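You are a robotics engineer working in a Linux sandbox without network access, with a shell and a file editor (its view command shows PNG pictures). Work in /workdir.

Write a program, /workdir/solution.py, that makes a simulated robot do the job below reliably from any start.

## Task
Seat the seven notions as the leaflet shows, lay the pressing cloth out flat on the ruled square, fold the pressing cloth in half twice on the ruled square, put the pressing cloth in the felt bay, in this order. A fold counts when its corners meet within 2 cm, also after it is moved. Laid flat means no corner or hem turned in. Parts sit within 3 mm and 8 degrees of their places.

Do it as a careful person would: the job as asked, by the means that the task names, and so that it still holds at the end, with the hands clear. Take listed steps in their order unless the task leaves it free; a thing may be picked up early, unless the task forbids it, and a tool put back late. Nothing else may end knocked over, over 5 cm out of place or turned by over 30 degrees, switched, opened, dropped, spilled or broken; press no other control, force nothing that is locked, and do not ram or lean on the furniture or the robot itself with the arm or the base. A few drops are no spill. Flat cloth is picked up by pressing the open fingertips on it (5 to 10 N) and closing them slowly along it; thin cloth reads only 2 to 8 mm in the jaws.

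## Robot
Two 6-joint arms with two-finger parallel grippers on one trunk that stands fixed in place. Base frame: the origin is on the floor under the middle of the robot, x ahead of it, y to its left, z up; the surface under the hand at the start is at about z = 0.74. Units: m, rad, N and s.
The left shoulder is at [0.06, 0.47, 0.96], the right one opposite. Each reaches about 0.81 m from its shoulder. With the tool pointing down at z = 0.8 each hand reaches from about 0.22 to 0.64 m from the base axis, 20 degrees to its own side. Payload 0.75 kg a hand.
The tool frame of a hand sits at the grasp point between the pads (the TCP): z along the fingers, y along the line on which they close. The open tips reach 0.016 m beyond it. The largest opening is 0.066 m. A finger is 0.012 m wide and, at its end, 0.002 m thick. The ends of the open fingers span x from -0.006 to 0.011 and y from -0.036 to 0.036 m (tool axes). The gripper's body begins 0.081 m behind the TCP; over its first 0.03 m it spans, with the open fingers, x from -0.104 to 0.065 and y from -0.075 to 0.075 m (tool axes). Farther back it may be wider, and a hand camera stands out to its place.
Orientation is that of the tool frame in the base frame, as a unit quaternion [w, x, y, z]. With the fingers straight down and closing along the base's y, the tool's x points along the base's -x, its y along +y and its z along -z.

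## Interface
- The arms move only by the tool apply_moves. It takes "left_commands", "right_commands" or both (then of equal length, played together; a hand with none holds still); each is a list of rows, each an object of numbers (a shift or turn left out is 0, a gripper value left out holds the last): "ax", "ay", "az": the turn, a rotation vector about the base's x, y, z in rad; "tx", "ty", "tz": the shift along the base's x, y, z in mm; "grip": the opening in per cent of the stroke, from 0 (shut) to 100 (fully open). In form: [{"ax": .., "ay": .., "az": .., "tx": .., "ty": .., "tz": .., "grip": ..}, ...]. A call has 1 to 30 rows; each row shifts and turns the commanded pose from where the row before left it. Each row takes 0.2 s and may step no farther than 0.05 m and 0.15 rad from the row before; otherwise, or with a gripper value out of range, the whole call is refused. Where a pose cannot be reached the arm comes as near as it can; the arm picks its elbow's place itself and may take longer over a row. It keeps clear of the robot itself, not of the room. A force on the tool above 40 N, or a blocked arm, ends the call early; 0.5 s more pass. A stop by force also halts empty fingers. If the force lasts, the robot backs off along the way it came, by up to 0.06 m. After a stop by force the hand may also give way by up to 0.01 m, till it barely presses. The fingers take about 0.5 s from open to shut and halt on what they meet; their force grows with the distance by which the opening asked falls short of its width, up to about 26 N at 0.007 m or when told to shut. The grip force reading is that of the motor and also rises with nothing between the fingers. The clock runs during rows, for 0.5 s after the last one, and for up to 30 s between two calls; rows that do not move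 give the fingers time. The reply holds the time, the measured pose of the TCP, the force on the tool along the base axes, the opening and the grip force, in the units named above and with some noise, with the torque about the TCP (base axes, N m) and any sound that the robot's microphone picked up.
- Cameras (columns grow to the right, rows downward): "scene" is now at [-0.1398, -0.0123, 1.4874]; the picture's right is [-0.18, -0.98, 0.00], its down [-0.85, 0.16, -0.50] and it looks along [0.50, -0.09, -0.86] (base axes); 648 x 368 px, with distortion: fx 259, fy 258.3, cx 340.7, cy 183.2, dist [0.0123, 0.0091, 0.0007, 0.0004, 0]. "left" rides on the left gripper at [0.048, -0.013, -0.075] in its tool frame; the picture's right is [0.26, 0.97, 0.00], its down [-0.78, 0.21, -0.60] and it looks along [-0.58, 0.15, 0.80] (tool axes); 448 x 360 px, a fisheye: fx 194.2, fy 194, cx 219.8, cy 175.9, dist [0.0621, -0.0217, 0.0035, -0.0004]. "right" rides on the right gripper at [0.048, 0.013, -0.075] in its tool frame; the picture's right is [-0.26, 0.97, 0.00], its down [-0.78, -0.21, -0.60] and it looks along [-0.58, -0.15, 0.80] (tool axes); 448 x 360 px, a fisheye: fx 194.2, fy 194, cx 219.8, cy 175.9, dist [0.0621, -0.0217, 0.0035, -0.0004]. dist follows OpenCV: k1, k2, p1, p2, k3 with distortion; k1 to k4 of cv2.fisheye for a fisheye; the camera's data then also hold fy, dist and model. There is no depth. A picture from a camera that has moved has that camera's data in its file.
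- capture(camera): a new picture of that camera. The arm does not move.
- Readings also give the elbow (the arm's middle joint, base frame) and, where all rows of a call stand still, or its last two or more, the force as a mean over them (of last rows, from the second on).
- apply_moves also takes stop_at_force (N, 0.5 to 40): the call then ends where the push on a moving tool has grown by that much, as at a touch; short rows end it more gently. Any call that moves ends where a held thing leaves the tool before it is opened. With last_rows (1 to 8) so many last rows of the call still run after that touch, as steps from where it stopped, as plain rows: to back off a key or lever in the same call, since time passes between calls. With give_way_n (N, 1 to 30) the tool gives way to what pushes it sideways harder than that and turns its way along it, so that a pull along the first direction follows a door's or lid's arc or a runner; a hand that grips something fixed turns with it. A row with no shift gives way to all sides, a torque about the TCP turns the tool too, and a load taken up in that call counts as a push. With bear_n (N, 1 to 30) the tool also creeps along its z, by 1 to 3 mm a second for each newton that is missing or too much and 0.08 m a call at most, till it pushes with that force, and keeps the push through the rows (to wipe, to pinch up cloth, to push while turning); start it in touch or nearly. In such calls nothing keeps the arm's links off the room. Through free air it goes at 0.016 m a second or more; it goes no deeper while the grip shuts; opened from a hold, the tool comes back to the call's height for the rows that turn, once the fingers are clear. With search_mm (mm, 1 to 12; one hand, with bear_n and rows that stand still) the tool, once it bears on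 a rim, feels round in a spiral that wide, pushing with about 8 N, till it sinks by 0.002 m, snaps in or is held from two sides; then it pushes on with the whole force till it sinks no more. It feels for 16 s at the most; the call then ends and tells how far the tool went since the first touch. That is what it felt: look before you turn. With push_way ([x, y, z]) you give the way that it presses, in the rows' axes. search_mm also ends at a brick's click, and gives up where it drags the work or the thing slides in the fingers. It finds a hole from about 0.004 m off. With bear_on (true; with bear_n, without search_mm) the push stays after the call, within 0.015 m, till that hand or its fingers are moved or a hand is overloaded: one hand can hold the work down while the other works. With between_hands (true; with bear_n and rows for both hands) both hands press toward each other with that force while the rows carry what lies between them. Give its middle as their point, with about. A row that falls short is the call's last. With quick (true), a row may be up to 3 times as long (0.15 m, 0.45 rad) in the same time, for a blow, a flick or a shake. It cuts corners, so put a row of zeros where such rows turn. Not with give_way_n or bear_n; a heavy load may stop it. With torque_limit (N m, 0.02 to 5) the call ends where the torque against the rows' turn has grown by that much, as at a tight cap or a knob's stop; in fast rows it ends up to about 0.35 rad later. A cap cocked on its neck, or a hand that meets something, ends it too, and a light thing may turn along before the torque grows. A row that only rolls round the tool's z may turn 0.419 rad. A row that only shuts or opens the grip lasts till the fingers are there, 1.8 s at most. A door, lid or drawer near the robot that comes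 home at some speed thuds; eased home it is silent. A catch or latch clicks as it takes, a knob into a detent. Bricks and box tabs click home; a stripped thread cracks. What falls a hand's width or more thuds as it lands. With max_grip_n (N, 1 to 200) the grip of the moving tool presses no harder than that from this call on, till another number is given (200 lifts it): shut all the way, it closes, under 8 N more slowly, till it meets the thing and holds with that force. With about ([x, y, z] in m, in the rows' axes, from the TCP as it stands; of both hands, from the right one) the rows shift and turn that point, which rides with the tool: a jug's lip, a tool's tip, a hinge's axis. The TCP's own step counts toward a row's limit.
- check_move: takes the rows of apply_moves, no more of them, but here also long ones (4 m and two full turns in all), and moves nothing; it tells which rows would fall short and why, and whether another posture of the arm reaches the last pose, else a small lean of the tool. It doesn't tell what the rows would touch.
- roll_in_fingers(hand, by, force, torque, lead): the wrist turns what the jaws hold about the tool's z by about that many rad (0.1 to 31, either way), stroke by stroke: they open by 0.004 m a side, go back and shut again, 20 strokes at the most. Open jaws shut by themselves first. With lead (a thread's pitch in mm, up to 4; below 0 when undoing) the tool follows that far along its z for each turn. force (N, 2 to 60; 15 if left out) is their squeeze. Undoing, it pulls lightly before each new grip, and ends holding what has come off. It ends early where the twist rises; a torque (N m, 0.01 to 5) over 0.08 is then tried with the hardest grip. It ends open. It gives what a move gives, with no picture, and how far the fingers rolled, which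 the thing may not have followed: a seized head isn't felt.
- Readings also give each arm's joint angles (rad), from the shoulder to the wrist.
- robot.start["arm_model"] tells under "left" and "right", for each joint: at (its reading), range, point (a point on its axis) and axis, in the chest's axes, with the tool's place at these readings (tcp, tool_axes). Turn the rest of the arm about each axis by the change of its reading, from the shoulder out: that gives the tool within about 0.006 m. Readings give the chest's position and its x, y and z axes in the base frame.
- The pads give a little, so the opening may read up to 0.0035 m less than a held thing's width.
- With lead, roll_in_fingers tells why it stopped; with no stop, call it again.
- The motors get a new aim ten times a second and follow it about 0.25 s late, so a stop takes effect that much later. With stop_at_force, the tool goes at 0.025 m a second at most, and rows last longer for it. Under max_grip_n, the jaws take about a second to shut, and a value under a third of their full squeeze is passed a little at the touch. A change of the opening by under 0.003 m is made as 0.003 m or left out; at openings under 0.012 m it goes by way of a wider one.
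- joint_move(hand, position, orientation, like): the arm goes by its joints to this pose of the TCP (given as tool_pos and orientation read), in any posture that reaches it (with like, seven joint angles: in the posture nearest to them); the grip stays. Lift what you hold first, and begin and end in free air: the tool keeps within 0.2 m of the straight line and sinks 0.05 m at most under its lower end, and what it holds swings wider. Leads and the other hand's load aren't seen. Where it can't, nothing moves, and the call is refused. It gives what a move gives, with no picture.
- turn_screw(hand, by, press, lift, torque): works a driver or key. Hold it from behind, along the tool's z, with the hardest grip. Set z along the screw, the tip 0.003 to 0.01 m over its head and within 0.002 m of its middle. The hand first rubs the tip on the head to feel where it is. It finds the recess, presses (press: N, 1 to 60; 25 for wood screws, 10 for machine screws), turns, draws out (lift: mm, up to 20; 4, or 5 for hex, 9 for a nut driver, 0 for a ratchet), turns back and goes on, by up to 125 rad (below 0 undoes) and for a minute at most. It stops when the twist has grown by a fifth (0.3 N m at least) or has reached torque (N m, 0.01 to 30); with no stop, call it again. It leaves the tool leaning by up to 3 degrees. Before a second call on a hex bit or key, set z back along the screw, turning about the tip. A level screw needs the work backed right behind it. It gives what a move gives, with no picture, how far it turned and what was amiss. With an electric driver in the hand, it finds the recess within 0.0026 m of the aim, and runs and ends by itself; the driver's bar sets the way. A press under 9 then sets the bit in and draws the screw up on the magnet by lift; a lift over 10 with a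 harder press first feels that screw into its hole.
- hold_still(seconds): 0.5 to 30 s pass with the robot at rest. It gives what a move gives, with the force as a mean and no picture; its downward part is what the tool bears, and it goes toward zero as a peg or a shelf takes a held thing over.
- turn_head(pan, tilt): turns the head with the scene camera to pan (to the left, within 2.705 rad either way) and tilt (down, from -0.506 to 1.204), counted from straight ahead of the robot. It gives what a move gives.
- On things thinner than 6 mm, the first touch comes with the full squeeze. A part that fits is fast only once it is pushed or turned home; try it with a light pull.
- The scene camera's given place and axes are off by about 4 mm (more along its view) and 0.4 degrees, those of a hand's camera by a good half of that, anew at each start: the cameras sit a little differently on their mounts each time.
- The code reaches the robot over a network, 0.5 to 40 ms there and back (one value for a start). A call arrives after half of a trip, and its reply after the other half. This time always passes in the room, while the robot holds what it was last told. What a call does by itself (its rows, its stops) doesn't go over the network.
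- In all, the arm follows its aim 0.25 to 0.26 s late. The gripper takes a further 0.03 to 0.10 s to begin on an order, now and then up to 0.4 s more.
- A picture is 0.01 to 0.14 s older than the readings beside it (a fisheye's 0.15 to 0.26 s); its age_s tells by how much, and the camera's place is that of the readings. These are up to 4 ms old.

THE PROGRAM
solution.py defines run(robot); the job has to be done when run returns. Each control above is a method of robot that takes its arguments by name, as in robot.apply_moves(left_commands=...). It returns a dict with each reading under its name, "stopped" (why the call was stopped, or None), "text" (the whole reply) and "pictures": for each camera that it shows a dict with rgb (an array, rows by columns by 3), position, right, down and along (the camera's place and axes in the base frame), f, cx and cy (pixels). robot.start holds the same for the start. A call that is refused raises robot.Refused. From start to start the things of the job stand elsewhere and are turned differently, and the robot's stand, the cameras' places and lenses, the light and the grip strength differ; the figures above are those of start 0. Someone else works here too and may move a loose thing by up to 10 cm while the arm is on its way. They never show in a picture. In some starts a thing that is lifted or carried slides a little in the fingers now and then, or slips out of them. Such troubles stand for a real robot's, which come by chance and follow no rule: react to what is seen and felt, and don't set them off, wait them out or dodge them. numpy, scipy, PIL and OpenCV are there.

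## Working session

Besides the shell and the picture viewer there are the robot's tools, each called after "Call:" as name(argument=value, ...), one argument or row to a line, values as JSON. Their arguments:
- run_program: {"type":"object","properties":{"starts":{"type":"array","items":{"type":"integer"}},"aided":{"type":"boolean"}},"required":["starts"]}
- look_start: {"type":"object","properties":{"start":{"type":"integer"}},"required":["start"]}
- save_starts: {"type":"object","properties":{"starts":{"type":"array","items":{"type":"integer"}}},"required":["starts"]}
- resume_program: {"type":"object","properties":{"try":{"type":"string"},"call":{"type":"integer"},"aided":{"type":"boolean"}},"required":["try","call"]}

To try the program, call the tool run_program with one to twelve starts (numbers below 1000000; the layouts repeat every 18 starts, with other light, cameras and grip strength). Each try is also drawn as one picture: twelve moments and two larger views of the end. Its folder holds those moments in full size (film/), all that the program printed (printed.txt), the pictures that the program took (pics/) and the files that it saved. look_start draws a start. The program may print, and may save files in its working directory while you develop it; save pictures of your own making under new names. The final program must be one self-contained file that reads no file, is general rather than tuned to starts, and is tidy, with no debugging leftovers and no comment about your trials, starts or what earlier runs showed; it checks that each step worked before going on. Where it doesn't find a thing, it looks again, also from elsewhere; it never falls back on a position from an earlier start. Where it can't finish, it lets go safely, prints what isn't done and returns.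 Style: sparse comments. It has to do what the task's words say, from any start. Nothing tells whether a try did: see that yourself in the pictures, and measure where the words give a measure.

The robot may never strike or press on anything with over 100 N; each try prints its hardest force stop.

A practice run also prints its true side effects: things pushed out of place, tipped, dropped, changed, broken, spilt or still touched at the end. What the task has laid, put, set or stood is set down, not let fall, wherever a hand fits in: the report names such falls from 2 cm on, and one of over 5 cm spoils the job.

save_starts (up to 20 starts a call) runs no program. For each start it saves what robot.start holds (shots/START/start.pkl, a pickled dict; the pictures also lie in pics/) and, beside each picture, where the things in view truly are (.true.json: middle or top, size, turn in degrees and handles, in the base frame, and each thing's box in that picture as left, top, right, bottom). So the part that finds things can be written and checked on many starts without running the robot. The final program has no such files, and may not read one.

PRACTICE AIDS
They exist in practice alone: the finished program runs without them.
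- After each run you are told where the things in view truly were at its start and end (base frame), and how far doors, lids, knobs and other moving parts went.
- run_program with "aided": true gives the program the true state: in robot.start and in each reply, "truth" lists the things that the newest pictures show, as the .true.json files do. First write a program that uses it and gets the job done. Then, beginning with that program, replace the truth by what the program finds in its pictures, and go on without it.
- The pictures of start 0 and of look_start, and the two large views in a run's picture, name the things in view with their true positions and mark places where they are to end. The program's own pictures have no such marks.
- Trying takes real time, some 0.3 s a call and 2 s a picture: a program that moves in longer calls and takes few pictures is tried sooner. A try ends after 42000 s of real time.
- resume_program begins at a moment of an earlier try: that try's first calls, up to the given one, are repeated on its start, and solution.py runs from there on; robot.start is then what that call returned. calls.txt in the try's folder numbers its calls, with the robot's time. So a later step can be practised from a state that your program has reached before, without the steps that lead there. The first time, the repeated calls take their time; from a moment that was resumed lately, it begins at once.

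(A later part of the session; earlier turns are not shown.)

```bash
cd /workdir && for r in 145_start1 146_start7 147_start11; do echo == $r; cat runs/$r/log.txt | cut -c1-330; done
```

```text
== 145_start1
state at 955.7 955.7
== call 3 t 956.8 turn
    [[169, -35, 1], [170, -29, 1], [-129, -37, 1], [-131, -35, 4]] top 12 [4, 6]
    area 0.501 6 [([-141, 114], 7), ([-128, -32], -2), ([174, -32], 0), ([155, 114], 0)]
6 loose_corner [169, -33] [0.0, 66.0]
9 loose_corner [-132, -35] [0.0, 66.0]
   [call 21 stop] stopped in row 8 (right hand): the force on the tool changed by as much as was asked; the commanded pose now lies on the row's line, as far along as the tool got []
   [call 22 stop] stopped in row 2 (right hand): the force on the tool changed by as much as was asked; the commanded pose now lies on the row's line, as far along as the tool got []
   [call 23 stop] stopped in row 1 (right hand): the force on the tool changed by as much as was asked; the commanded pose now lies on the row's line, as far along as the tool got []
   [call 24 stop] stopped in row 1 (right hand): the force on the tool changed by as much as was asked; the commanded pose now lies on the row's line, as far along as the tool got []
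24 pinch_edge False [23.4, 23.7]
27 raise_end None [43.7, 43.7]
27 second_fold False [43.7, 43.7]
27 put_down None [43.7, 43.7]
== call 30 t 999.1 f2
    [[158, -32, 1], [161, -25, 1], [-118, -35, 1], [-128, -32, 1]] top 16 [7, 10]
    area 0.481 8 [([-141, 112], 10), ([-129, -28], 0), ([161, -27], 1), ([146, 117], -1)]
33 loose_corner [160, -30] [43.7, 65.8]
36 loose_corner [-129, -33] [43.7, 65.8]
   [call 48 stop] stopped in row 11 (right hand): the held thing left the tool; the commanded pose is now the measured one []
48 pinch_edge True [23.7, 22.4]
51 raise_end [[-121, 109], [-110, -29]] [43.7, 44.5]
68 take True [1.8, 2.1]
71 landing ([[-129, 93, 8], [-120, -11, 9]], [[119, 101], [135, -10]], [[148, -33, 1], [151, -25, 1], [-137, -31, 22], [-151, -30, 17]]) [1.8, 2.1]
79 second_fold True [15.6, 15.9]
== call 82 t 1085.9 f2
    [[146, -33, 1], [147, -25, 1], [163, -25, 4], [169, -23, 4]] top 35 [25]
    area 0.24 6 [([16, 112], 4), ([13, -42], 9), ([176, -28], 6), ([137, 119], 5)]
   not (0.5, 1)
== 146_start7
state at 997.0 997.0
== call 3 t 998.1 turn
    [[165, -28, 10], [164, -26, 1], [-132, -35, 1], [-133, -35, 1]] top 13 [1, 9]
    area 0.506 7 [([-151, 117], 11), ([-131, -32], -2), ([165, -24], -8), ([149, 121], 0)]
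6 loose_corner [165, -26] [0.0, 65.8]
9 loose_corner [-135, -35] [0.0, 65.8]
   [call 21 stop] stopped in row 11 (left hand): the held thing left the tool; the commanded pose is now the measured one []
21 pinch_edge True [21.5, 22.5]
24 raise_end [[-140, 113], [-114, -30]] [44.2, 44.2]
41 take True [1.6, 1.9]
44 landing ([[-132, 96, 9], [-126, -10, 9]], [[100, 100], [118, -22]], [[144, -39, 9], [143, -37, 1], [-152, -32, 15], [-153, -36, 18]]) [1.6, 1.9]
52 second_fold True [16.5, 15.9]
== call 55 t 1085.0 f2
    [[152, -38, 4], [150, -36, 1], [140, -39, 20], [143, -45, 19]] top 31 [21]
    area 0.252 5 [([-7, 94], 4), ([10, -57], 1), ([156, -43], -1), ([131, 110], 8)]
== call 77 t 1122.5 f2
    [[151, -41, 2], [149, -39, 1], [145, -47, 14], [146, -54, 11]] top 20 [18]
    area 0.257 13 [([-12, 92], 6), ([17, -51], -4), ([157, -50], 0), ([143, 108], 16)]
   [call 90 stop] stopped in row 2 (right hand): the force on the tool changed by as much as was asked; the commanded pose now lies on the row's line, as far along as the tool got []
   [call 91 stop] stopped in row 4 (right hand): the force on the tool changed by as much as was asked; the commanded pose now lies on the row's line, as far along as the tool got []
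92 pinch_edge True [0.0, 5.1]
94 take_folded False [0.0, 4.0]
98 release_cloth None [0.0, 0.0]
98 put_down None [0.0, 0.0]
== call 121 t 1201.0 f2
    [[134, 41, 10], [125, 25, 14], [143, 24, 1], [146, 36, 16]] top 32 [23]
    area 0.169 9 [([-27, 79], 18), ([39, -68], 9), ([179, 46], 19), ([23, 79], 5)]
== call 139 t 1236.2 f2
    [[153, 25, 2], [137, 12, 10], [164, 6, 1], [163, 19, 8]] top 33 [29]
    area 0.17 12 [([-15, 82], 22), ([41, -67], 9), ([195, 30], 21), ([57, 79], 7)]
== call 139 t 1236.2 stowed
    [[153, 25, 2], [137, 12, 10], [164, 6, 1], [163, 19, 8]] top 33 [29]
== 147_start11
state at 958.9 958.9
== call 3 t 960.0 turn
    [[141, -34, 8], [140, -28, 1], [-158, -33, 1], [-159, -34, 4]] top 12 [3, 9]
    area 0.511 8 [([-174, 120], 14), ([-155, -29], -3), ([142, -30], -3), ([132, 118], -1)]
6 loose_corner [139, -30] [0.0, 66.0]
9 loose_corner [-159, -32] [0.0, 66.0]
   [call 19 stop] stopped in row 7 (left hand): the force on the tool changed by as much as was asked; the commanded pose now lies on the row's line, as far along as the tool got []
20 pinch_edge True [22.6, 24.5]
23 raise_end [[-158, 116], [-140, -28]] [43.7, 43.7]
40 take True [10.2, 1.5]
43 landing ([[-168, 97, 9], [-153, -12, 8]], [[68, 104], [79, -10]], [[109, -34, 7], [110, -27, 1], [-191, -29, 1], [-185, -30, 11]]) [10.2, 1.5]
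51 second_fold True [16.4, 15.5]
== call 54 t 1049.7 f2
    [[109, -33, 8], [107, -27, 1], [49, -24, 4], [122, -9, 13]] top 37 [75]
    area 0.268 18 [([-31, 122], 4), ([-43, -40], 10), ([140, -31], 20), ([100, 119], -7)]
   not (0.5, 1)
```

```bash
cd /workdir && cat last.py; cat cm.py; ls runs/145_start1/pics runs/147_start11/pics
```

```text
from dev import *
# last.py RUN:call[,RUN:call...]  -> the kept pictures at those calls (scene ones zoomed on the cloth)
ims=[]
for a in sys.argv[1].split(','):
    r,calls=a.split(':'); V=views(r)
    for c in calls.split('+'):
        v=min(V,key=lambda v:abs(v.call-int(c)))
        if v.fisheye: im=upright(v)[:,44:404]
        else:
            t=v.truth.get('pressing cloth'); P=np.array(t['own_corners'])+v.mat.p-v.truth['ruled square']['top'] if t else None
            c0=v.project(v.mat.p[None]+[[0,float(sys.argv[3]) if len(sys.argv)>3 else 0,0]])[0].astype(int); rr=75; o=np.maximum(c0-rr,0); S=360/(2*rr); im=big(v.rgb[o[1]:o[1]+2*rr,o[0]:o[0]+2*rr],S)
            if t: dots(im,v.project(P)-o,S,r=2.5)
        ims.append(label(im,f'{r} {v.call} {v.tag[:22]}'))
show('a',montage(ims,int(sys.argv[2]) if len(sys.argv)>2 else 4,1.0))
from dev import *
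# cm.py RUN calls [height] : top views with rim
V=[v for v in views(sys.argv[1]) if v.call in eval(sys.argv[2])]
ims=[]
for v in V:
    c=ClothMap(v,v.mat,0.001,float(sys.argv[3]) if len(sys.argv)>3 else 0.001)
    im=np.clip(c.plan.draw(v),0,255).astype(np.uint8); im[c.mask&~ndimage.binary_erosion(c.mask)]=(255,255,0)
    i=c.plan.index(c.rim).round().astype(int); im[i[:,1],i[:,0]]=(255,0,0)
    C=np.array(v.truth['pressing cloth']['own_corners'])+v.mat.p-v.truth['ruled square']['top']
    dots(im,c.plan.index(C),1,(255,0,255),2)
    ims.append(label(im[::-1,::-1],f'{v.call} {v.tag} {getattr(v,"sure","")}'))
show('a',montage(ims,3,1.0))
runs/145_start1/pics:
664_scene.json
664_scene.png
665_scene.json
665_scene.png
667_scene.json
667_scene.png
670_right.json
670_right.png
673_right.json
673_right.png
676_left.json
676_left.png
678_right.json
678_right.png
694_scene.json
694_scene.png
697_right.json
697_right.png
700_right.json
700_right.png
703_left.json
703_left.png
705_right.json
705_right.png
718_left.json
718_left.png
720_right.json
720_right.png
736_scene.json
736_scene.png
747_scene.json
747_scene.png

runs/147_start11/pics:
669_scene.json
669_scene.png
670_scene.json
670_scene.png
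672_scene.json
672_scene.png
675_right.json
675_right.png
678_right.json
678_right.png
681_left.json
681_left.png
683_right.json
683_right.png
695_left.json
695_left.png
697_right.json
697_right.png
713_scene.json
713_scene.png
724_scene.json
724_scene.png
```

```bash
cd /workdir && python3 -c "
from dev import *
for r in ('145','146','147'):
    print(r,[(v.call,v.fisheye and 'f' or 's') for v in views(r)])
"; python3 last.py 145:3+30+82,146:3+55+77,147:3+43+54 3
```

```text
145 [(3, 's'), (6, 'f'), (9, 'f'), (12, 'f'), (14, 'f'), (30, 's'), (33, 'f'), (36, 'f'), (39, 'f'), (41, 'f'), (54, 'f'), (56, 'f'), (71, 's'), (82, 's')]
146 [(3, 's'), (6, 'f'), (9, 'f'), (12, 'f'), (14, 'f'), (27, 'f'), (29, 'f'), (44, 's'), (55, 's'), (74, 'f'), (77, 's'), (80, 'f'), (83, 'f'), (101, 's'), (118, 'f'), (121, 's'), (136, 'f'), (139, 's')]
147 [(3, 's'), (6, 'f'), (9, 'f'), (12, 'f'), (14, 'f'), (26, 'f'), (28, 'f'), (43, 's'), (54, 's')]
```

View /workdir/view/a.png

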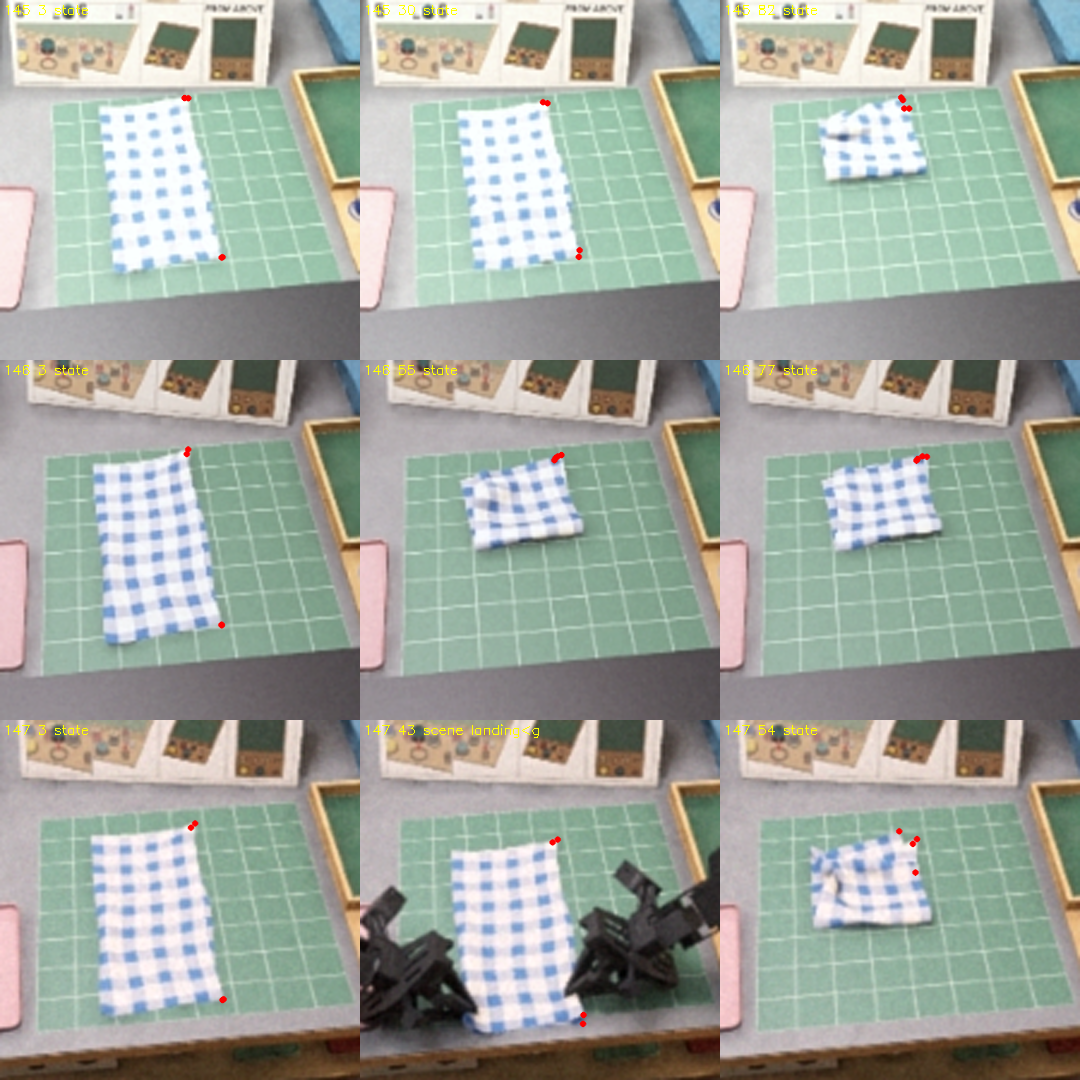

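```bash
cd /workdir && ls -t e*.py | head -80 | tr '\n' ' '; echo; ls; for d in runs/0[5-9]* runs/1[0-2]*; do echo -n "$(basename $d) "; done; echo; cat x.sh; cat notes* 2>/dev/null | head -50
```

```text
e.py ep.py e70.py e66.py e68.py e67.py e65.py e64.py e63.py e62.py e61.py e60.py e59.py e58.py e57.py e56.py e55.py e54.py e52.py e53.py e51.py e45.py e49.py e50.py e48.py e47.py e43.py e46.py e44.py e42.py e41.py e40.py e39.py e38.py e37.py e36.py e35.py e34.py e33.py e32.py e31.py e30.py e29.py e28.py e27.py e26.py e25.py e24.py e23.py e22.py e21.py e20.py e19.py e18.py e17.py e15.py e16.py e14.py e13.py e12.py e11.py e10.py e9.py e8.py e7.py e6.py e5.py e4.py e3.py e2.py e1.py 
all.sh
bak_src_087
bak_src_109
bak_src_143
both.sh
build.py
cm.py
common.py
cs.py
cu.py
dev.py
devhook.py
e.py
e1.py
e10.py
e11.py
e12.py
e13.py
e14.py
e15.py
e16.py
e17.py
e18.py
e19.py
e2.py
e20.py
e21.py
e22.py
e23.py
e24.py
e25.py
e26.py
e27.py
e28.py
e29.py
e3.py
e30.py
e31.py
e32.py
e33.py
e34.py
e35.py
e36.py
e37.py
e38.py
e39.py
e4.py
e40.py
e41.py
e42.py
e43.py
e44.py
e45.py
e46.py
e47.py
e48.py
e49.py
e5.py
e50.py
e51.py
e52.py
e53.py
e54.py
e55.py
e56.py
e57.py
e58.py
e59.py
e6.py
e60.py
e61.py
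e62.py
e63.py
e64.py
e65.py
e66.py
e67.py
e68.py
e7.py
e70.py
e8.py
e9.py
ep.py
fs.py
geo.py
hf.py
hv.py
hw.py
hz.py
kin.py
last.py
matfit.py
mont.py
nv.py
old
p.sh
pics
plot.py
pnp0.pkl
pnp5.pkl
runs
sh.py
sheet.py
shots
solution.py
src
start0
t1.py
t_cloth.py
t_det.py
t_det2.py
t_det3.py
t_finger.py
t_flip.py
t_hand.py
t_hold.py
t_hold2.py
t_lim.py
t_pin.py
t_pink.py
t_prof.py
t_prof2.py
t_prof3.py
t_roll.py
t_spot.py
t_spot2.py
t_tab.py
t_tab2.py
t_thim.py
t_thim2.py
t_tray.py
t_tray2.py
t_tray3.py
t_z.py
tv.py
v2.sh
v3.sh
v4.sh
view
x.sh
zs.py
050_start3 051_start3 052_start3 053_start3 054_start3 055_start3 056_start3 057_start3 058_start3 059_start3 060_start3 061_start3 062_start3 063_start3 064_start3 065_start3 066_start3 067_start3 068_start3 069_start3 070_start3 071_start3 072_start3 073_start3 074_start3 075_start3 076_start3 077_start3 078_start0 078_start11 078_start2 078_start7 079_start0 080_start0 081_start0 082_start0 082_start5 083_start5 084_start0 084_start11 084_start2 084_start3 084_start5 084_start7 085_start1 085_start10 085_start12 085_start13 085_start14 085_start2 085_start3 085_start4 085_start5 085_start6 085_start8 085_start9 086_start1 086_start14 086_start15 086_start16 086_start17 086_start2 086_start4 086_start6 087_start14 087_start18 087_start19 087_start20 087_start21 087_start22 087_start23 087_start25 087_start29 087_start6 088_start3 089_start3 090_start3 091_start3 092_start3 093_start3 094_start3 095_start3 096_start3 097_start3 098_start3 099_start3 100_start3 101_start3 102_start3 103_start3 104_start3 105_start3 106_start3 107_start3 108_start3 109_start3 110_start0 110_start1 110_start11 110_start2 110_start5 110_start7 111_start0 112_start0 113_start0 114_start0 115_start0 116_start0 117_start0 118_start0 119_start0 120_start0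 121_start0 122_start0 123_start0 124_start1 124_start11 124_start13 124_start2 124_start5 124_start7 125_start7 126_start11 126_start16 126_start2 126_start3 126_start5 126_start9 127_start3 128_start9 129_start3 
#!/bin/bash
cd /workdir; cat common.py $1 > e.py; python3 build.py e.py $2
```

```bash
cd /workdir && for i in $(seq 14 68); do [ -f e$i.py ] && echo "e$i $(date -r e$i.py +%H:%M) $(wc -l < e$i.py): $(grep -hoE '^(def|class) \w+' e$i.py | awk '{print $2}' | tr '\n' ' ') $(grep -h '#' e$i.py | head -1 | cut -c1-100)"; done; cat common.py | cut -c1-220
```

```text
e14 22:23 13: shake body  
e15 22:43 19: body  
e16 22:42 21: ok body  
e17 22:55 11: body  
e18 23:01 17: body  
e19 23:07 35: turn_out body fold  
e20 23:13 16: turn_out body  
e21 23:26 15: body  
e22 23:34 42: swing fold body  
e23 23:40 51: finger_at swing fold body  
e24 23:45 48: finger_at swing fold body  
e25 23:54 37: apart holding fold body  
e26 00:00 35: apart holding fold body  
e27 00:06 31: apart holding fold body  
e28 00:06 31: apart holding fold body  
e29 00:17 41: apart holding tilted fold body  
e30 00:21 28: apart holding tilted film_pinch body  
e31 00:24 39: apart holding tilted fold body  
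e32 00:27 45: apart holding tilted fold body  
e33 00:29 8: body  
e34 00:33 49: apart holding tilted fold body  
e35 00:38 26: apart holding tilted hem_point body  
e36 01:12 12: body  
e37 02:07 6: body  
e38 02:14 12: body  
e39 02:17 16: body  
e40 02:30 18: body  
e41 02:46 18: body  
e42 03:15 32: body  
e43 03:36 11: body  
e44 03:15 20: body  
e45 21:53 11: body  
e46 03:28 12: body  
e47 03:56 12: body  
e48 04:18 17: camera_at body  
e49 06:13 31: where check_hold spot find_notions loud body  
e50 04:58 15: body  
e51 22:29 16: brief shut body  
e52 00:04 25: body  
e53 22:58 13: body  
e54 00:28 19: drive body  
e55 00:35 37: body  
e56 00:52 16: iron body  
e57 01:10 18: body  
e58 01:14 24: edge_pinch body  
e59 01:32 27: leaning body  
e60 02:05 33: leaning body  
e61 03:13 19: body  
e62 03:22 13: body  
e63 03:43 20: body  
e64 04:02 14: tell body  
e65 04:24 21: uncurl body  
e66 11:45 60: tell say after grip settle landing body chain  
e67 09:28 13: body  
e68 11:21 16: body  
BRIEF2=[]
import sys
_scene=Rig.scene; _lom=look_on_mat
def _tag(): 
    f=sys._getframe(2)
    f=f.f_back if f.f_code.co_name=='close_map' else f
    return f.f_code.co_name+'<'+f.f_back.f_code.co_name
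def _s(rig):
    v=_scene(rig); keep('scene '+_tag(),v); return v
Rig.scene=_s
def look_on_mat(rig,arm):
    v=_lom(rig,arm); keep(arm.name[0].upper()+' '+_tag(),v,sure=v.sure); return v
def DEV(tag,cams=''):
    keep(tag,_scene(RIG)); t=SPY.truth.get('pressing cloth')
    for a in RIG.arms:
        if a.name[0] in cams: keep(a.name[0].upper()+' '+tag,RIG.look(a))
    if t: print(SPY.n,tag,(1e3*(np.array(t['own_corners'])-SPY.truth['ruled square']['top'])).round().astype(int).tolist(),t['lies_open'],t['top_z'],[a.width for a in RIG.arms])
def resume(robot):
    rig=Rig(robot); k=min(STATES_AT,key=lambda c:abs(c-robot.start['clock'])); restore(rig,STATES_AT[k]); print('state at',k,robot.start['clock']); BRIEF2.append(f"dt {robot.start['clock']-k:.1f}"); _scene(rig)
    return rig,rig.left,rig.right
def begin(robot):
    rig=Rig(robot); L,R=rig.arms
    rig.park(L,R); calibrate_scene(rig); calibrate_arm(rig,R); rig.park(R); calibrate_arm(rig,L); mark(rig,'calibrated')
    return rig,L,R
real_run=run
def run(robot): devrun(robot,body)
_pinch=pinch; PICS=False
def pinch(rig,poses,*a,**k):
    r=_pinch(rig,poses,*a,**k)
    for arm,pose in poses.items():
        y,l=yaw_and_lean(pose.R)
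        print(SPY.n,'pinch',arm.name,(1e3*rig.mat.local(pose([0,0,TIP]))).round(),'yaw',round(np.degrees(y)),'lean',round(np.degrees(length(l))),'drift',(1e3*(arm.pose.p-pose.p)).round(),'w',arm.width,r)
        if PICS: keep(arm.name[0].upper()+' pinched',rig.look(arm))
    return r
def tip_pose(arm,p,yaw=None,margin=0.0):
    lean=arm.lean_to_reach(p+UP*TIP,REACH-margin)
    R=tool_axes(arm.outward(p) if yaw is None else yaw,lean)
    return Pose(p-R@[0.001,0,TIP]+UP*0.005*np.sin(length(lean)),R)
def put(rig,arm,pose,load,width=0.0):
    rig.move({arm:[arm.pose.shifted(UP*np.clip(0.82-arm.pose.p[2],0,1)),pose.shifted(UP*0.06),pose.shifted(UP*0.025)]},0.03,{arm:width})
    rig.settle({arm:pose.shifted(UP*0.025)},0.002,3)
    rig.play({arm:[pose.shifted(UP*z) for z in (0.018,0.01,0.004,0.001,0,0)]},loads=np.array([0,0,0,0,0.5,1])*load)
def closeup(rig,arm,p,tag):
    pose=arm.over(at_height(p,0.82)-0.02*heading(arm.outward(p)))
    rig.go(arm,[arm.pose.shifted(UP*np.clip(0.82-arm.pose.p[2],0,1)),pose],width=OPENING,within=0.01); v=look_on_mat(rig,arm); LOG[-1]['tag']=tag; LOG[-1]['spot']=p
    t=SPY.truth['pressing cloth']; C=(1e3*(np.array(t['own_corners'])-SPY.truth['ruled square']['top'])).round().astype(int)
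    print(SPY.n,tag,C[np.argmin(length(C-1e3*rig.mat.local(p)))].tolist(),t['lies_open'])
def wipe(rig,arm,a,b,load,width=0.0,yaw=None):
    put(rig,arm,tip_pose(arm,a,yaw),load,width)
    n=int(length(b-a)/0.006)
    ok=rig.play({arm:[tip_pose(arm,p,yaw) for p in np.linspace(a,b,n)]},loads=load)
    rig.move({arm:arm.pose.shifted(UP*0.05)},0.02)
def flick(rig,arm,a,out,yaw,load=4):
    put(rig,arm,tip_pose(arm,a,yaw),load,0.014)
    w=np.linspace(0.014,0.066,12)
    rig.play({arm:[tip_pose(arm,a+out*(x-0.014)/2,yaw) for x in w]},{arm:w},loads=load)
    rig.move({arm:arm.pose.shifted(UP*0.05)},0.02)
def own(rig,i=None):
    C=np.array(SPY.truth['pressing cloth']['own_corners'])-SPY.truth['ruled square']['top']+rig.mat.p
    return C if i is None else C[i]
def sides(rig):
    C=own(rig); return (1e3*length((C-np.roll(C,-1,0))[:,:2])).round().tolist()
WATCH=set()
def watch(name,cams=''):
    f=globals()[name]
    def g(*a,**k):
        r=f(*a,**k); DEV('mid '+name,cams)
        print('      tips',[(1e3*RIG.mat.local(tip_of(x))).round().astype(int).tolist() for x in RIG.arms]); return r
    globals()[name]=g
_tip=ClothMap.tip
def loud_tips():
    def t(s,c,w):
        r=_tip(s,c,w)
        if s.view.fisheye: print('   tip',None if r is None else (1e3*s.mat.local(r)[:2]).round().tolist(),s.view.sure)
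        return r
    ClothMap.tip=t
def gaps(rig):
    C=own(rig); print('gaps',{f'{i}{j}':(round(1e3*length((C[i]-C[j])[:2])),round(1e3*length(C[i]-C[j]))) for i,j in itertools.combinations(range(4),2) if length(C[i]-C[j])<0.12})
def mm(p): return (1e3*RIG.mat.local(p)).round().astype(int).tolist()
def loud_loads():
    f=Rig.play
    def g(s,paths,grips=None,loads=0.0,**k):
        r=f(s,paths,grips,loads,**k)
        if np.any(loads):
            print('   load',[(a.name[0],mm(P[0]([0,0,TIP])),mm(P[-1]([0,0,TIP])),(1e3*(tip_of(a)-P[-1]([0,0,TIP]))).round(1).tolist(),a.force.tolist()) for a,P in paths.items()])
        return r
    Rig.play=g
def watchm(cls,name,cams=''):
    f=getattr(cls,name)
    def g(*a,**k):
        r=f(*a,**k); DEV('mid '+name,cams)
        print('      tips',[mm(tip_of(x)) for x in RIG.arms],r); return r
    setattr(cls,name,g)
_sq=ClothMap.square_corner
def loud_square():
    def t(s,*a):
        r=_sq(s,*a)
        if s.view.fisheye: print('   square',mm(a[0].p)[:2],None if r is None else (mm(r.p)[:2],mm(r.tip)[:2]),s.view.sure)
        return r
    ClothMap.square_corner=t
def loud_crease(rig,c,tag):
    print('  ',tag,[mm(p)[:2] for p in c.ends.values()],[(int(np.degrees(yaw_and_lean(p.R)[0])),int(np.degrees(length(yaw_and_lean(p.R)[1])))) for p in c.poses.values()])
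    hover(rig,c.poses); [look_on_mat(rig,a) for a in rig.arms]
    c.take(); DEV('shut'); c.hang(); DEV('hanging'); keep('held',rig.look(rig.right)); c.lay(); rig.park(*rig.arms); DEV('laid'); gaps(rig); mark(rig,tag)
def brief(tag):
    v=_scene(RIG); keep(tag,v); C=(1e3*(np.array(SPY.truth['pressing cloth']['own_corners'])-SPY.truth['ruled square']['top'])).round().astype(int)
    print(SPY.n,tag,C.tolist(),'top z',round(1e3*(SPY.truth['pressing cloth']['top_z']-TABLE)),[round(1e3*a.width,1) for a in RIG.arms])
def side_look(rig,p,tag='held side'):
    R=rig.right; Rr=tool_axes(np.pi/2,[0,0.55]); pose=Pose(at_height(p,TABLE+0.02)-[0,0.03,0]-Rr@[0,0,TIP],Rr)
    rig.go(R,[R.pose.shifted(UP*np.clip(0.84-R.pose.p[2],0,1)),pose.shifted(UP*0.06),pose],width=OPENING,within=0.01); keep(tag,rig.look(R))
```

```bash
cd /workdir && for i in 34 57 58; do echo "--- e$i"; cut -c1-260 e$i.py; done; for d in runs/04[0-9]* runs/05[0-9]* runs/09[5-9]* runs/10[0-5]*; do echo "$(basename $d) $(date -r $d/calls.txt +%H:%M) $(grep -hE 'gaps|laid' $d/printed.txt | tail -1 | cut -c1-170)"; done
```

```text
--- e34
def apart(poses,width=0.0):
    (a,b)=poses.values()
    return min(clearance(a,width,hand_solids(b)),clearance(b,width,hand_solids(a)))
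def holding(points,yaws,pitch=0.0):
    for extra in np.arange(0,0.9,0.04):
        poses={}
        for a,p in points.items():
            need=a.lean_to_reach(p+UP*0.012,REACH+0.005)
            lean=np.array([need[0],-a.side*max(-a.side*need[1],extra)]); lean[0]-=np.clip((0.27-p[0])/0.04,0,1)*0.25
            R_=tool_axes(yaws[a],lean); poses[a]=Pose(p-R_@[0,0,TIP],R_)
        if apart(poses)>0.015: break
    return poses
def tilted(pose,along,angle):
    tip=pose([0,0,TIP]); R_=turn(np.cross(along,UP)*angle)@pose.R
    return Pose(tip-R_@[0,0,TIP]+UP*0.02*abs(angle),R_)
def fold(rig,C,bite=0.034,width=0.044,side=(0.012,0.03),tilt=0.02,drop=0.012):
    L,R=rig.arms; m=rig.mat
    near={L:C[0],R:C[1]}; far={L:C[3],R:C[2]}; start={}; yaw={}; al={}
    for a in rig.arms:
        c=near[a]; al[a]=c.hems[int(a is L)]; hem=c.hems[int(a is R)]
        start[a]=c.p+al[a]*(bite-width/2)+hem*side[a is R]; yaw[a]=bearing(-hem)
    for lean in np.arange(0,0.9,0.03):
        poses={a:tilted(touching(start[a],yaw[a],-lean),al[a],tilt) for a in rig.arms}
        if apart(poses,width)>0.04 and all(a.reaches(poses[a]) for a in rig.arms): break
    hover(rig,poses)
    rig.move({a:p.shifted(UP*0.008) for a,p in poses.items()},0.02,dict.fromkeys(poses,width)); rig.settle({a:p.shifted(UP*0.008) for a,p in poses.items()},0.0015,4)
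    rig.play({a: [p.shifted(UP * z) for z in (0.005, 0.002, 0, 0, 0)] for a, p in poses.items()},loads=np.array([0, 0, 0, 3.5, 6.5]))
    rig.grip({L:0.0},8) or rig.grip({L:0.0},4)
    keep('held',rig.look(R))
    for d in ([0.008,0,0.02],[0.025,-0.006,0.04],[0.045,-0.016,0.055]):
        rig.move({L:poses[L].shifted(d)},0.008); keep('held',rig.look(R)); DEV('mid'); print(apart({a:a.pose for a in rig.arms}))
    for w in (0.026,0.012,0):
        rig.grip({R:w},3); keep('held',rig.look(R))
    rig.move({R:R.pose.shifted(UP*0.02)},0.008); keep('held',rig.look(R)); DEV('mid')
    if own(rig,3)[2]<0.745: return
    T=own(rig); end={R:at_height((T[0]+T[1])/2,TABLE)+[-0.018,0.022,0]}; end[L]=end[R]+start[L]-start[R]
    def at(t,z,dx=0): return holding({a:at_height(start[a]+(end[a]-start[a])*t+[dx,0,0],TABLE+z) for a in rig.arms},yaw)
    for st in ([(0.2,0.065),(0.3,0.09),(0.45,0.115),(0.55,0.115),(0.7,0.085),(0.8,0.06),(1,0.022),(1,drop)],):
        P=[at(*s) for s in st]
        rig.move({a:[p[a] for p in P] for a in rig.arms},0.012); DEV('mid')
    print([(1e3*m.local(a.pose([0,0,TIP]))).round() for a in rig.arms],[np.degrees(yaw_and_lean(a.pose.R)[1]).round() for a in rig.arms])
    W=np.array([0.006,0.012,0.018,0.024,0.024]); P=[at(1,drop,w/2) for w in W]
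    rig.play({a:[p[a] for p in P] for a in rig.arms},dict.fromkeys(rig.arms,W)); rig.let_go(rig.arms,0.024); DEV('mid')
    lift(rig,L,R); rig.park(R)
    closeup(rig,L,far[L].p,'folded'); rig.park(L); closeup(rig,R,far[R].p,'folded')
    rig.park(L,R); DEV('laid'); mark(rig,'folded')
def body(robot):
    rig,L,R=resume(robot); m=rig.mat
    C=survey(rig).sheet(); fold(rig,C)
--- e57
K=dict(ld=0.04,linset=0.03,W=0.066,steps=[(0.03,0.15),(0.06,0.3),(0.09,0.3),(0.09,0.55)]); K.update(Q)
def body(robot):
    rig,L,R=resume(robot); m=rig.mat
    c=survey(rig).sheet(); brief("strip")
    ah=unit(c[3].p+c[2].p-c[0].p-c[1].p); al=np.cross(ah,UP)
    spot=at_height(c[0].p+ah*K['ld']+al*K['linset'],TABLE)
    def flat(tip,lean,w=0.0):
        Rr=tool_axes(bearing(ah),-lean*al[:2]); up=Rr[:,1]*np.sign(Rr[2,1])
        return Pose(tip+up*w/2-Rr@[0,0,TIP],Rr)
    hem=at_height(c[1].p+ah*0.02,TABLE)
    l={L:touching(spot,bearing(al),0.3)}; hover(rig,l); look_on_mat(rig,L)
    rig.go(R,[flat(hem+al*0.06+UP*0.12,1.0,0.066),flat(hem+al*0.04+UP*0.03,1.2,0.066)],width=OPENING); print(look_on_mat(rig,R).sure)
    gather(rig,l,K['W'],10,0.008); brief('left'); keep('held',rig.look(R)); mark(rig,'pinched')
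    tip=l[L]([0,0,TIP])
    for z,more in K['steps']:
        Rr=tool_axes(bearing(al),(0.3+more)*al[:2])
        rig.move({L:Pose(tip+UP*z-Rr@[0,0,TIP],Rr)},0.008); brief(f'up {z} {more}'); keep('held',rig.look(R))
    mark(rig,'up')
--- e58
K=dict(bite=0.04,out=0.012,side=0.014,extra=0.008,load=7,pace=0.004,tilt=0.0,ends=(1,2),how='long'); K.update(Q)
def edge_pinch(rig,arm,hem,inward,yaw,lean=0.0):
    W=K['bite']+K['out']; inner=at_height(hem+inward*K['bite'],TABLE)
    def at(w,t):
        pose=touching(inner+inward*(K['extra']*t-w/2),yaw,lean); tip=pose([0,0,TIP])
        Rr=turn(np.cross(UP,inward)*K['tilt'])@pose.R
        return Pose(tip-Rr@[0,0,TIP],Rr)
    hover(rig,{arm:at(W,0)}); look_on_mat(rig,arm)
    press(rig,{arm:at(W,0)},{arm:W},K['load']); keep('held',rig.look(arm))
    ws=np.linspace(W,0,int(W/K['pace'])+1)[1:]
    for part in np.array_split(ws,K.get('parts',1)):
        rig.play({arm:[at(w,1-w/W) for w in part]},{arm:part},loads=K['load']); brief('closing'); keep('held',rig.look(arm))
    rig.grip({arm:0.0}); print('tip',mm(tip_of(arm)))
    return at(0,1)
def body(robot):
    rig,L,R=resume(robot); m=rig.mat
    for end in K['ends']:
        c=survey(rig).sheet(); brief("strip")
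        ah=unit(c[3].p+c[2].p-c[0].p-c[1].p); al=np.cross(ah,UP); s=1 if end==1 else -1
        C=own(rig); C=C[np.argsort(s*C[:,0])][:2].mean(0)
        if K['how']=='long': pose=edge_pinch(rig,R,C+s*ah*K['side'],-al,bearing(ah),0.0 if end==1 else 0.15)
        else: pose=edge_pinch(rig,R,C-al*K['side'],s*ah,bearing(-al),0.0 if end==1 else 0.15)
        rig.move({R:pose.shifted(UP*0.04+s*ah*0.01)},0.008); brief('up'); keep('held',rig.look(R)); gaps(rig)
        rig.move({R:pose.shifted(UP*0.006)},0.008); rig.let_go([R],0.05); lift(rig,R); brief('off'); keep('held',rig.look(R))
040_start3 00:00 43 laid [[144, 2, 2], [144, 7, 3], [122, 26, 29], [19, 124, 22]] 0.24 0.777 [0.066, 0.0656]
041_start3 00:00 27 laid [[20, -10, 2], [33, 11, 1], [-10, 20, 1], [21, 76, 4]] 0.26 0.779 [0.0303, 0.0299]
042_start3 00:00 27 laid [[146, 25, 7], [-120, 9, 16], [-9, -149, 3], [-42, -192, 1]] 0.54 0.769 [0.0299, 0.0296]
043_start3 00:00 34 laid [[170, 2, 3], [177, 14, 2], [160, -5, 4], [44, 83, 18]] 0.27 0.766 [0.0656, 0.0656]
044_start3 00:00 
045_start3 00:00 33 laid [[132, 3, 3], [141, 15, 3], [127, -1, 9], [28, 100, 14]] 0.27 0.78 [0.066, 0.066]
046_start3 00:00 
047_start3 00:00 
048_start3 00:00 57 laid [[130, 4, 1], [139, 15, 2], [141, 6, 5], [136, 48, 6]] 0.28 0.762 [0.066, 0.0656]
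049_start3 00:00 
050_start3 00:00 gaps {}
051_start3 00:00 14 laid [[153, 140, 5], [-135, 150, 19], [-157, -130, 1], [141, -158, 1]] 0.97 0.759 [0.0, 0.0]
052_start3 00:00 gaps {'01': (16, 17), '23': (4, 6)}
053_start3 00:00 gaps {'01': (17, 17), '23': (5, 6)}
054_start3 00:00 
055_start3 00:00 gaps {'01': (12, 12), '02': (39, 41), '03': (49, 49), '12': (31, 34), '13': (40, 41), '23': (10, 14)}
056_start3 00:00 29 laid [[131, 147, 4], [131, 130, 1], [115, -145, 25], [129, -151, 1]] 0.5 0.765 [0.0, 0.066]
057_start3 00:00 
058_start3 00:00 
059_start3 00:00 gaps {'01': (15, 15), '02': (9, 21), '03': (24, 27), '12': (12, 22), '13': (12, 17), '23': (23, 24)}
095_start3 00:00 gaps {'01': (13, 14), '02': (16, 17), '03': (33, 34), '12': (17, 17), '13': (24, 24), '23': (22, 22)}
096_start3 00:00 gaps {'01': (21, 21), '02': (18, 19), '03': (18, 19), '12': (7, 7), '13': (31, 31), '23': (33, 33)}
097_start3 00:00 gaps {'01': (79, 79), '03': (26, 26), '12': (43, 43), '13': (94, 94)}
098_start3 00:00 gaps {'03': (55, 55), '12': (103, 104)}
099_start3 00:00 gaps {'01': (9, 9), '02': (42, 43), '03': (71, 71), '12': (38, 38), '13': (65, 65), '23': (32, 32)}
100_start3 00:00     iron(rig,L,a+(b-a)*t+n*K['inset'],al,K['load']); brief('ironed'); gaps(rig)
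101_start3 00:00 
102_start3 00:00 gaps {'01': (7, 11), '23': (31, 31)}
103_start3 00:00 gaps {'01': (11, 12), '23': (19, 24)}
104_start3 00:00 gaps {'01': (9, 10), '23': (20, 34)}
105_start3 00:00 
```

```bash
cd /workdir && cut -c1-260 e55.py; for d in runs/09[5-9]*; do echo == $d; ls $d | tr '\n' ' '; grep -h '^Q=' $d/*.py 2>/dev/null; cut -c1-200 $d/printed.txt | tail -9; done
```

```text
K=dict(linset=0.03,W=0.066,lift=0.075,lean=0.3,zin=0.025,zc=0.075,bite=0.02,off=0.008,dx=0.0,depth=0.031,fin=-0.085); K.update(Q)
def body(robot):
    rig,L,R=resume(robot); m=rig.mat
    c=survey(rig).sheet(); brief("strip"); C=own(rig); C=C[np.argsort(C[:,0])]; A,B=C[2:].mean(0),C[:2].mean(0)
    b=at_height((A+B)/2,TABLE); n=np.cross(UP,unit(at_height(A-B,0))); a=b+n*(((c[0].p+c[3].p)/2-b)@n)
    P['inset']=0; P.update(K.get('P',{})); d=unit(A-B)*K['dx']
    c=Crease(rig,a-n*K['linset']+d,b-n*0.1+d,-1,m([K['fin'],0,0])); al,ah=c.along,c.ahead
    print([mm(p) for p in c.ends.values()],[int(np.degrees(length(yaw_and_lean(p.R)[1]))) for p in c.poses.values()])
    def flat(tip,lean,w=0.0):
        Rr=tool_axes(bearing(ah),-lean*al[:2]); up=Rr[:,1]*np.sign(Rr[2,1])
        return Pose(tip+up*w/2-Rr@[0,0,TIP],Rr)
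    hem=c.ends[L]+al*(0.148-K['linset'])
    l={L:c.poses[L]}; hover(rig,l); look_on_mat(rig,L)
    rig.go(R,[flat(hem+al*0.06+UP*0.12,1.0,0.066),flat(hem+al*0.05+UP*0.04,1.3,0.066)],width=OPENING); print(look_on_mat(rig,R).sure)
    gather(rig,l,K['W'],10,0.008); brief('left')
    tip=l[L]([0,0,TIP]); lean0=length(yaw_and_lean(l[L].R)[1])
    def up(t):
        Rr=tool_axes(bearing(al),(lean0+K['lean']*t)*al[:2]); return Pose(tip+UP*K['lift']*t-Rr@[0,0,TIP],Rr)
    rig.move({L:[up(t) for t in (0.3,0.6,1)]},0.008); brief('up'); keep('held',rig.look(R))
    sh=((own(rig).mean(0)+d-hem)@ah); print('shift',round(1e3*sh))
    p=hem+ah*(sh+K['off'])-al*K['bite']
    rig.go(R,[flat(p+al*0.045+UP*K['zin'],1.3,0.066),flat(p+UP*K['zin'],1.3,0.066)],0.01,within=0.002); keep('held',rig.look(R))
    ws=np.linspace(0.066,0,9)[1:]; zs=np.interp(ws,[0,0.066],[K['zc'],K['zin']])
    rig.play({R:[flat(p+UP*z,1.3,w) for z,w in zip(zs,ws)]},{R:ws}); rig.grip({R:0.0}); brief('clamped'); keep('held',rig.look(R))
    def at(x,z,back,phi):
        q=p+ah*(x-sh-K['depth']*np.sin(phi))+UP*(z+K['depth']*np.cos(phi))+al*0.002
        lean=min(1.3,np.interp(q[2]-TABLE,[0.012,0.03,0.05,0.06],[0.93,1.06,1.22,1.3]))
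        return {L:c.at(x,z,back)[L],R:flat(q,lean)}
    def carry(*S):
        S=[at(*s) for s in S]; rig.move({a:[s[a] for s in S] for a in rig.arms},P['step'])
    carry((0,c.drop+0.02,0,0),(c.start,c.drop+0.025,P['back'][0],0)); rig.pause(1.0); brief('hanging'); keep('held',rig.look(R))
    path=[(0.0,c.drop+0.007,0),(0.4,c.drop-0.011,0),(0.55,c.drop-0.027,0.15),(0.71,0.6*c.drop,0.45),(0.86,0.33*c.drop,0.9),(0.96,0.018,1.3),(1.0,0.012,1.45)]
    carry(*[(c.start+(c.finish-c.start)*t,z,np.interp(t,[0.5,1],P['back']),phi) for t,z,phi in path]); brief('down'); keep('held',rig.look(R))
    rig.let_go([R],0.012,2); rig.move({R:[R.pose.shifted(al*0.035),R.pose.shifted(al*0.05+UP*0.06)]},0.008); brief('out')
    rig.let_go([L],0.03,5); rig.move({L:[L.pose.shifted(UP*z-ah*0.012) for z in (0.04,0.1)]},0.015)
    rig.park(*rig.arms); brief('laid'); gaps(rig); mark(rig,'fold 2')
    side_look(rig,own(rig).mean(0)-[0.08,0.01,0])
== runs/095_start3
calls.txt film.png log.pkl log.txt printed.txt solution.py    [call 17 stop] None ['left hand out of reach, approached as far as the arm can: row 4 (row 4: the arm would meet the other arm; short by 0.013 m and 0.0 rad)']
   [call 18 stop] None ['right hand out of reach, approached as far as the arm can: row 1 (row 1: the arm would meet the other arm; short by 0.011 m and 0.017 rad)']
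   [call 19 stop] None ['right hand out of reach, approached as far as the arm can: row 1 (row 1: the arm would meet the other arm; short by 0.049 m and 0.052 rad)']
   [call 20 stop] None ['left hand out of reach, approached as far as the arm can: row 1 (row 1: the arm would meet the other arm; short by 0.015 m and 0.0 rad)']
23 pressed [[-1, -4, 5], [-13, 1, 2], [-13, -16, 1], [-34, -10, 1]] top z 21 [0.0, 0.0]
   [call 25 stop] stopped in row 7 (left hand): the arm was blocked (hand on the other arm); the commanded pose is now the measured one []
32 ironed [[-1, -5, 5], [-13, 1, 2], [-13, -16, 1], [-34, -10, 1]] top z 22 [0.0, 65.6]
gaps {'01': (13, 14), '02': (16, 17), '03': (33, 34), '12': (17, 17), '13': (24, 24), '23': (22, 22)}

== runs/096_start3
calls.txt film.png log.pkl log.txt printed.txt solution.py Q={}
shift 0
29 right [[144, 15, 2], [153, 33, 1], [-103, 4, 1], [-81, 0, 1]] top z 34 [2.4, 5.1]
33 tent [[103, -2, 1], [115, 15, 1], [-85, 3, 1], [-61, -1, 1]] top z 94 [2.4, 2.4]
[[18, 125, 70], [17, 31, 71]]
38 hanging [[201, 15, 31], [182, 40, 17], [171, 22, 9], [171, 16, 36]] top z 175 [2.4, 2.4]
46 laid [[21, 6, 5], [31, 24, 2], [35, 18, 1], [3, 10, 1]] top z 28 [30.3, 29.6]
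gaps {'01': (21, 21), '02': (18, 19), '03': (18, 19), '12': (7, 7), '13': (31, 31), '23': (33, 33)}
== call 46 t 535.1 fold 2

== runs/097_start3
calls.txt film.png log.pkl log.txt printed.txt solution.py Q=dict(linset=0.016,rinset=0.009,lift=0,RW=0.042)
shift 1
27 right [[158, 34, 3], [164, 54, 1], [-104, 14, 1], [-107, 16, 1]] top z 29 [2.4, 1.4]
31 tent [[122, 13, 4], [139, 42, 1], [-90, 22, 1], [-83, 20, 1]] top z 91 [2.4, 1.4]
[[18, 138, 71], [19, 13, 69]]
36 hanging [[191, 34, 17], [173, 92, 1], [146, 126, 1], [151, 26, 34]] top z 179 [2.4, 1.4]
44 laid [[29, 8, 3], [60, 81, 1], [73, 122, 1], [3, 6, 2]] top z 28 [29.9, 29.6]
gaps {'01': (79, 79), '03': (26, 26), '12': (43, 43), '13': (94, 94)}
== call 44 t 533.1 fold 2

== runs/098_start3
calls.txt film.png log.pkl log.txt printed.txt solution.py Q={};SEQ=[("lr",0.066,10,[(0,2),(0.066,8)]),("lr",0.042,7,[(0.066,5)]),("lr",0.042,10,[(0,2)])]
16 lr 0 [[141, 8, 4], [149, 24, 1], [-102, 7, 1], [-99, 4, 1]] top z 23 [4.4, 8.2]
20 lr 0.066 [[163, 7, 4], [163, 21, 1], [-127, 8, 1], [-124, 5, 1]] top z 14 [64.9, 65.6]
29 lr 0.066 [[163, 0, 5], [163, 13, 1], [-133, 16, 1], [-129, 15, 1]] top z 14 [64.9, 65.6]
39 lr 0 [[139, -9, 4], [149, 10, 1], [-121, 17, 1], [-116, 18, 2]] top z 23 [3.4, 2.0]
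44 hanging [[200, -4, 26], [154, 129, 1], [87, 132, 2], [185, 40, 4]] top z 161 [1.7, 2.0]
50 laid [[-5, -26, 4], [53, 243, 15], [54, 140, 1], [18, 24, 8]] top z 32 [30.3, 29.6]
gaps {'03': (55, 55), '12': (103, 104)}
== call 50 t 554.6 fold 2

== runs/099_start3
calls.txt film.png log.pkl log.txt printed.txt solution.py Q={}
shift -4
33 clamped [[129, 27, 4], [127, 34, 1], [-92, 15, 1], [-79, 13, 2]] top z 92 [2.4, 2.0]
38 hanging [[245, -5, 54], [224, -5, 57], [169, -15, 52], [172, -14, 71]] top z 185 [2.4, 2.0]
43 down [[37, 7, 5], [30, 8, 1], [2, -18, 1], [-30, -18, 3]] top z 31 [2.4, 2.0]
48 out [[37, 11, 4], [29, 12, 1], [2, -15, 1], [-30, -15, 1]] top z 28 [2.4, 12.2]
52 laid [[37, 9, 5], [29, 12, 1], [2, -15, 1], [-30, -15, 1]] top z 25 [30.6, 12.2]
gaps {'01': (9, 9), '02': (42, 43), '03': (71, 71), '12': (38, 38), '13': (65, 65), '23': (32, 32)}
== call 52 t 540.6 fold 2
```

```bash
cd /workdir && cat hw.py; cat devhook.py | cut -c1-200; cat dev.py | cut -c1-200
```

```text
from dev import *
V=[v for r in sys.argv[1].split(',') for v in views(r) if v.fisheye and v.tag.startswith(tuple(sys.argv[2].split(',')))]
if len(sys.argv)>3: V=eval('V['+sys.argv[3]+']')
show('a',montage([label(big(upright(v)[120:,90:370],1.3),f'{v.call} {v.tag}') for v in V],4,1.0))
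import pickle, traceback, time
np.set_printoptions(precision=4,suppress=True,linewidth=170)
LOG=[]; RIG=None
_init=Rig.__init__
def _spy_init(s,r):
    global RIG
    _init(s,r); RIG=s
Rig.__init__=_spy_init
class Spy:
    def __init__(s,r): s.r=r; s.start=r.start; s.Refused=r.Refused; s.n=0; s.truth={}; s.note(r.start); s.clock=0
    def note(s,rep):
        for t in rep.get('truth',None) or []: s.truth[t['name']]=t
    def __getattr__(s,k):
        f=getattr(s.r,k)
        def g(**kw):
            rep=f(**kw); s.n+=1; s.note(rep); s.clock=rep.get('clock',s.clock)
            if k!='check_move' and (rep['stopped'] or 'out of reach' in rep['text']):
                print('   [call',s.n,'stop]',rep['stopped'],[l[:150] for l in rep['text'].split('\n') if 'out of reach' in l])
            if 'sound' in rep['text'] or 'heard' in rep['text']: print('   [call',s.n,']',[l[:150] for l in rep['text'].split('\n') if 'sound' in l or 'heard' in l])
            return rep
        return g
def keep(tag,view,**extra):
    v=copy.copy(view); d=dict(tag=tag,scale=0.85,mat=None if RIG is None or RIG.mat is None else (RIG.mat.p,RIG.mat.R),call=SPY.n,jpg=cv2.imencode('.png',np.clip(v.rgb*0.85,0,255).round().astype(np.ui
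    if hasattr(v,'mount'): d['mount']=(v.mount.p,v.mount.R); d['opening']=v.opening
    LOG.append(d)
def state(rig):
    return dict(clock=SPY.clock,room=(float(rig.cloth_y),tuple(map(float,rig.free))),tray=rig.tray and (rig.tray.p.tolist(),rig.tray.R.tolist()),mat=(rig.mat.p.tolist(),rig.mat.R.tolist()),fix=(rig.sc
def restore(rig,s):
    rig.mat=Pose(*s['mat']); rig.scene_fix=Pose(*s['fix']); rig.gains.update({k:np.array(v) for k,v in s.get('gains',{}).items()})
    for a,(e,d,m) in zip(rig.arms,s['arms']): a.errors=np.array(e); a.doubt=np.array(d); a.mount_error=np.array(m); a.pose=a.true(a.q)
    global NOTIONS
    NOTIONS=[]
    if s.get('tray'):
        rig.tray=Pose(*s['tray']); NOTIONS=the_notions()
        for n in NOTIONS: n.seated=True; n.pose=rig.tray*Pose(n.seat,np.eye(3))
        if 'room' in s: rig.cloth_y,rig.free=s['room']; rig.fixtures=tray_solids(rig.tray,NOTIONS)+[Solid(rig.mat,[-0.22,rig.free[1]+0.008,0],[0.05,0.5,0.013])]
        else: make_room(rig,NOTIONS)
STATES={}
def mark(rig,tag):
    STATES[SPY.n]=state(rig); print('== call',SPY.n,'t',SPY.clock,tag)
BRIEF=[]
def devrun(robot,body):
    global SPY
    import io, contextlib
    SPY=Spy(robot); out=io.StringIO()
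    with contextlib.redirect_stdout(out):
        try: body(SPY)
        except Failed as e: print(traceback.format_exc()[-1500:]); BRIEF.append('FAILED '+str(e))
        except Exception: print(traceback.format_exc()[-2500:]); BRIEF.append(traceback.format_exc()[-700:])
    pickle.dump((LOG,STATES),open('log.pkl','wb')); open('log.txt','w').write(out.getvalue())
    print('\n'.join(BRIEF) if BRIEF else out.getvalue())
import glob, pickle, json, sys
def source(parts=None):
    return "\n\n".join(open(f).read() for f in sorted(glob.glob('/workdir/src/*.py')) if parts is None or f.split('/')[-1][0] in parts)
exec(compile(source(),'merged','exec'))
open('/workdir/view/merged.py','w').write(source())
from mont import montage
np.set_printoptions(precision=4,suppress=True,linewidth=170)
def loadpic(f):
    p=json.load(open(f[:-4]+'.json')); p['rgb']=cv2.imread(f)[:,:,::-1].copy(); return p
def show(f,rgb): cv2.imwrite('/workdir/view/'+f+'.png',np.ascontiguousarray(np.clip(rgb,0,255).astype(np.uint8)[:,:,::-1]))
def truth(s):
    t={}
    for c in ['scene','left','right']:
        for th in json.load(open(f'/workdir/shots/{s}/pics/000_{c}.true.json'))['things']: t[th['name']]=th
    return t
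def shot(s): return pickle.load(open(f'/workdir/shots/{s}/start.pkl','rb'))
def qR(q): return Rotation.from_quat([q[1],q[2],q[3],q[0]]).as_matrix()
def big(rgb,S): return cv2.resize(np.clip(rgb,0,255).astype(np.uint8),None,fx=S,fy=S,interpolation=cv2.INTER_CUBIC)
def dots(im,uv,S,col=(255,0,0),r=1):
    for u in np.reshape(uv,(-1,2)):
        if np.all(abs(u)<5000): cv2.circle(im,tuple((((u+0.5)*S-0.5)*16).astype(int)),int(r*16),col,-1,cv2.LINE_AA,4)
def views(run):
    L,S=pickle.load(open((glob.glob(f'/workdir/runs/{run}/log.pkl')+glob.glob(f'/workdir/runs/{run}*/log.pkl'))[0],'rb')); out=[]
    for d in L:
        v=View.__new__(View); v.opening=OPENING; v.rgb=cv2.imdecode(np.frombuffer(d['jpg'],np.uint8),1).astype(np.float32)/d.get('scale',1); v.pose=Pose(d['p'],d['R'])
        for k in d:
            if k not in ('p','R','jpg'): setattr(v,k,d[k])
        if 'mount' in d: v.mount=Pose(*d['mount'])
        v.mat=Pose(*d['mat']) if d.get('mat') else Pose(*S[max(S)]['mat']) if S else None
        out.append(v)
    return out
def topview(v,xs,ys,cell,z=TABLE): return Plan(xs,ys,cell,z).draw(v)[::-1,::-1].copy()
def label(im,t):
    im=np.ascontiguousarray(np.clip(im,0,255).astype(np.uint8)); cv2.putText(im,str(t),(3,14),0,0.45,(255,255,0),1); return im
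def upright(v): return v.rgb[::-1,::-1] if v.fisheye else v.rgb
def zoom(v,c,half=0.04,n=240):
    z=unit(c-v.pose.p); x=unit(np.cross(z,UP)); y=np.cross(z,x)
    g=np.linspace(-half,half,n); pts=c+g[None,:,None]*x+g[:,None,None]*y
    return np.clip(cv2.remap(v.rgb,v.project(pts).astype(np.float32),None,cv2.INTER_CUBIC),0,255).astype(np.uint8), pts
def tpos(v,n,key='centre'): return np.array(v.truth[n][key])+v.mat.p-v.truth['ruled square']['top']
NAMES=['blue cotton reel','red cotton reel','black cotton reel','tailors thimble','round tape measure','little pincushion','chalk pen']
```

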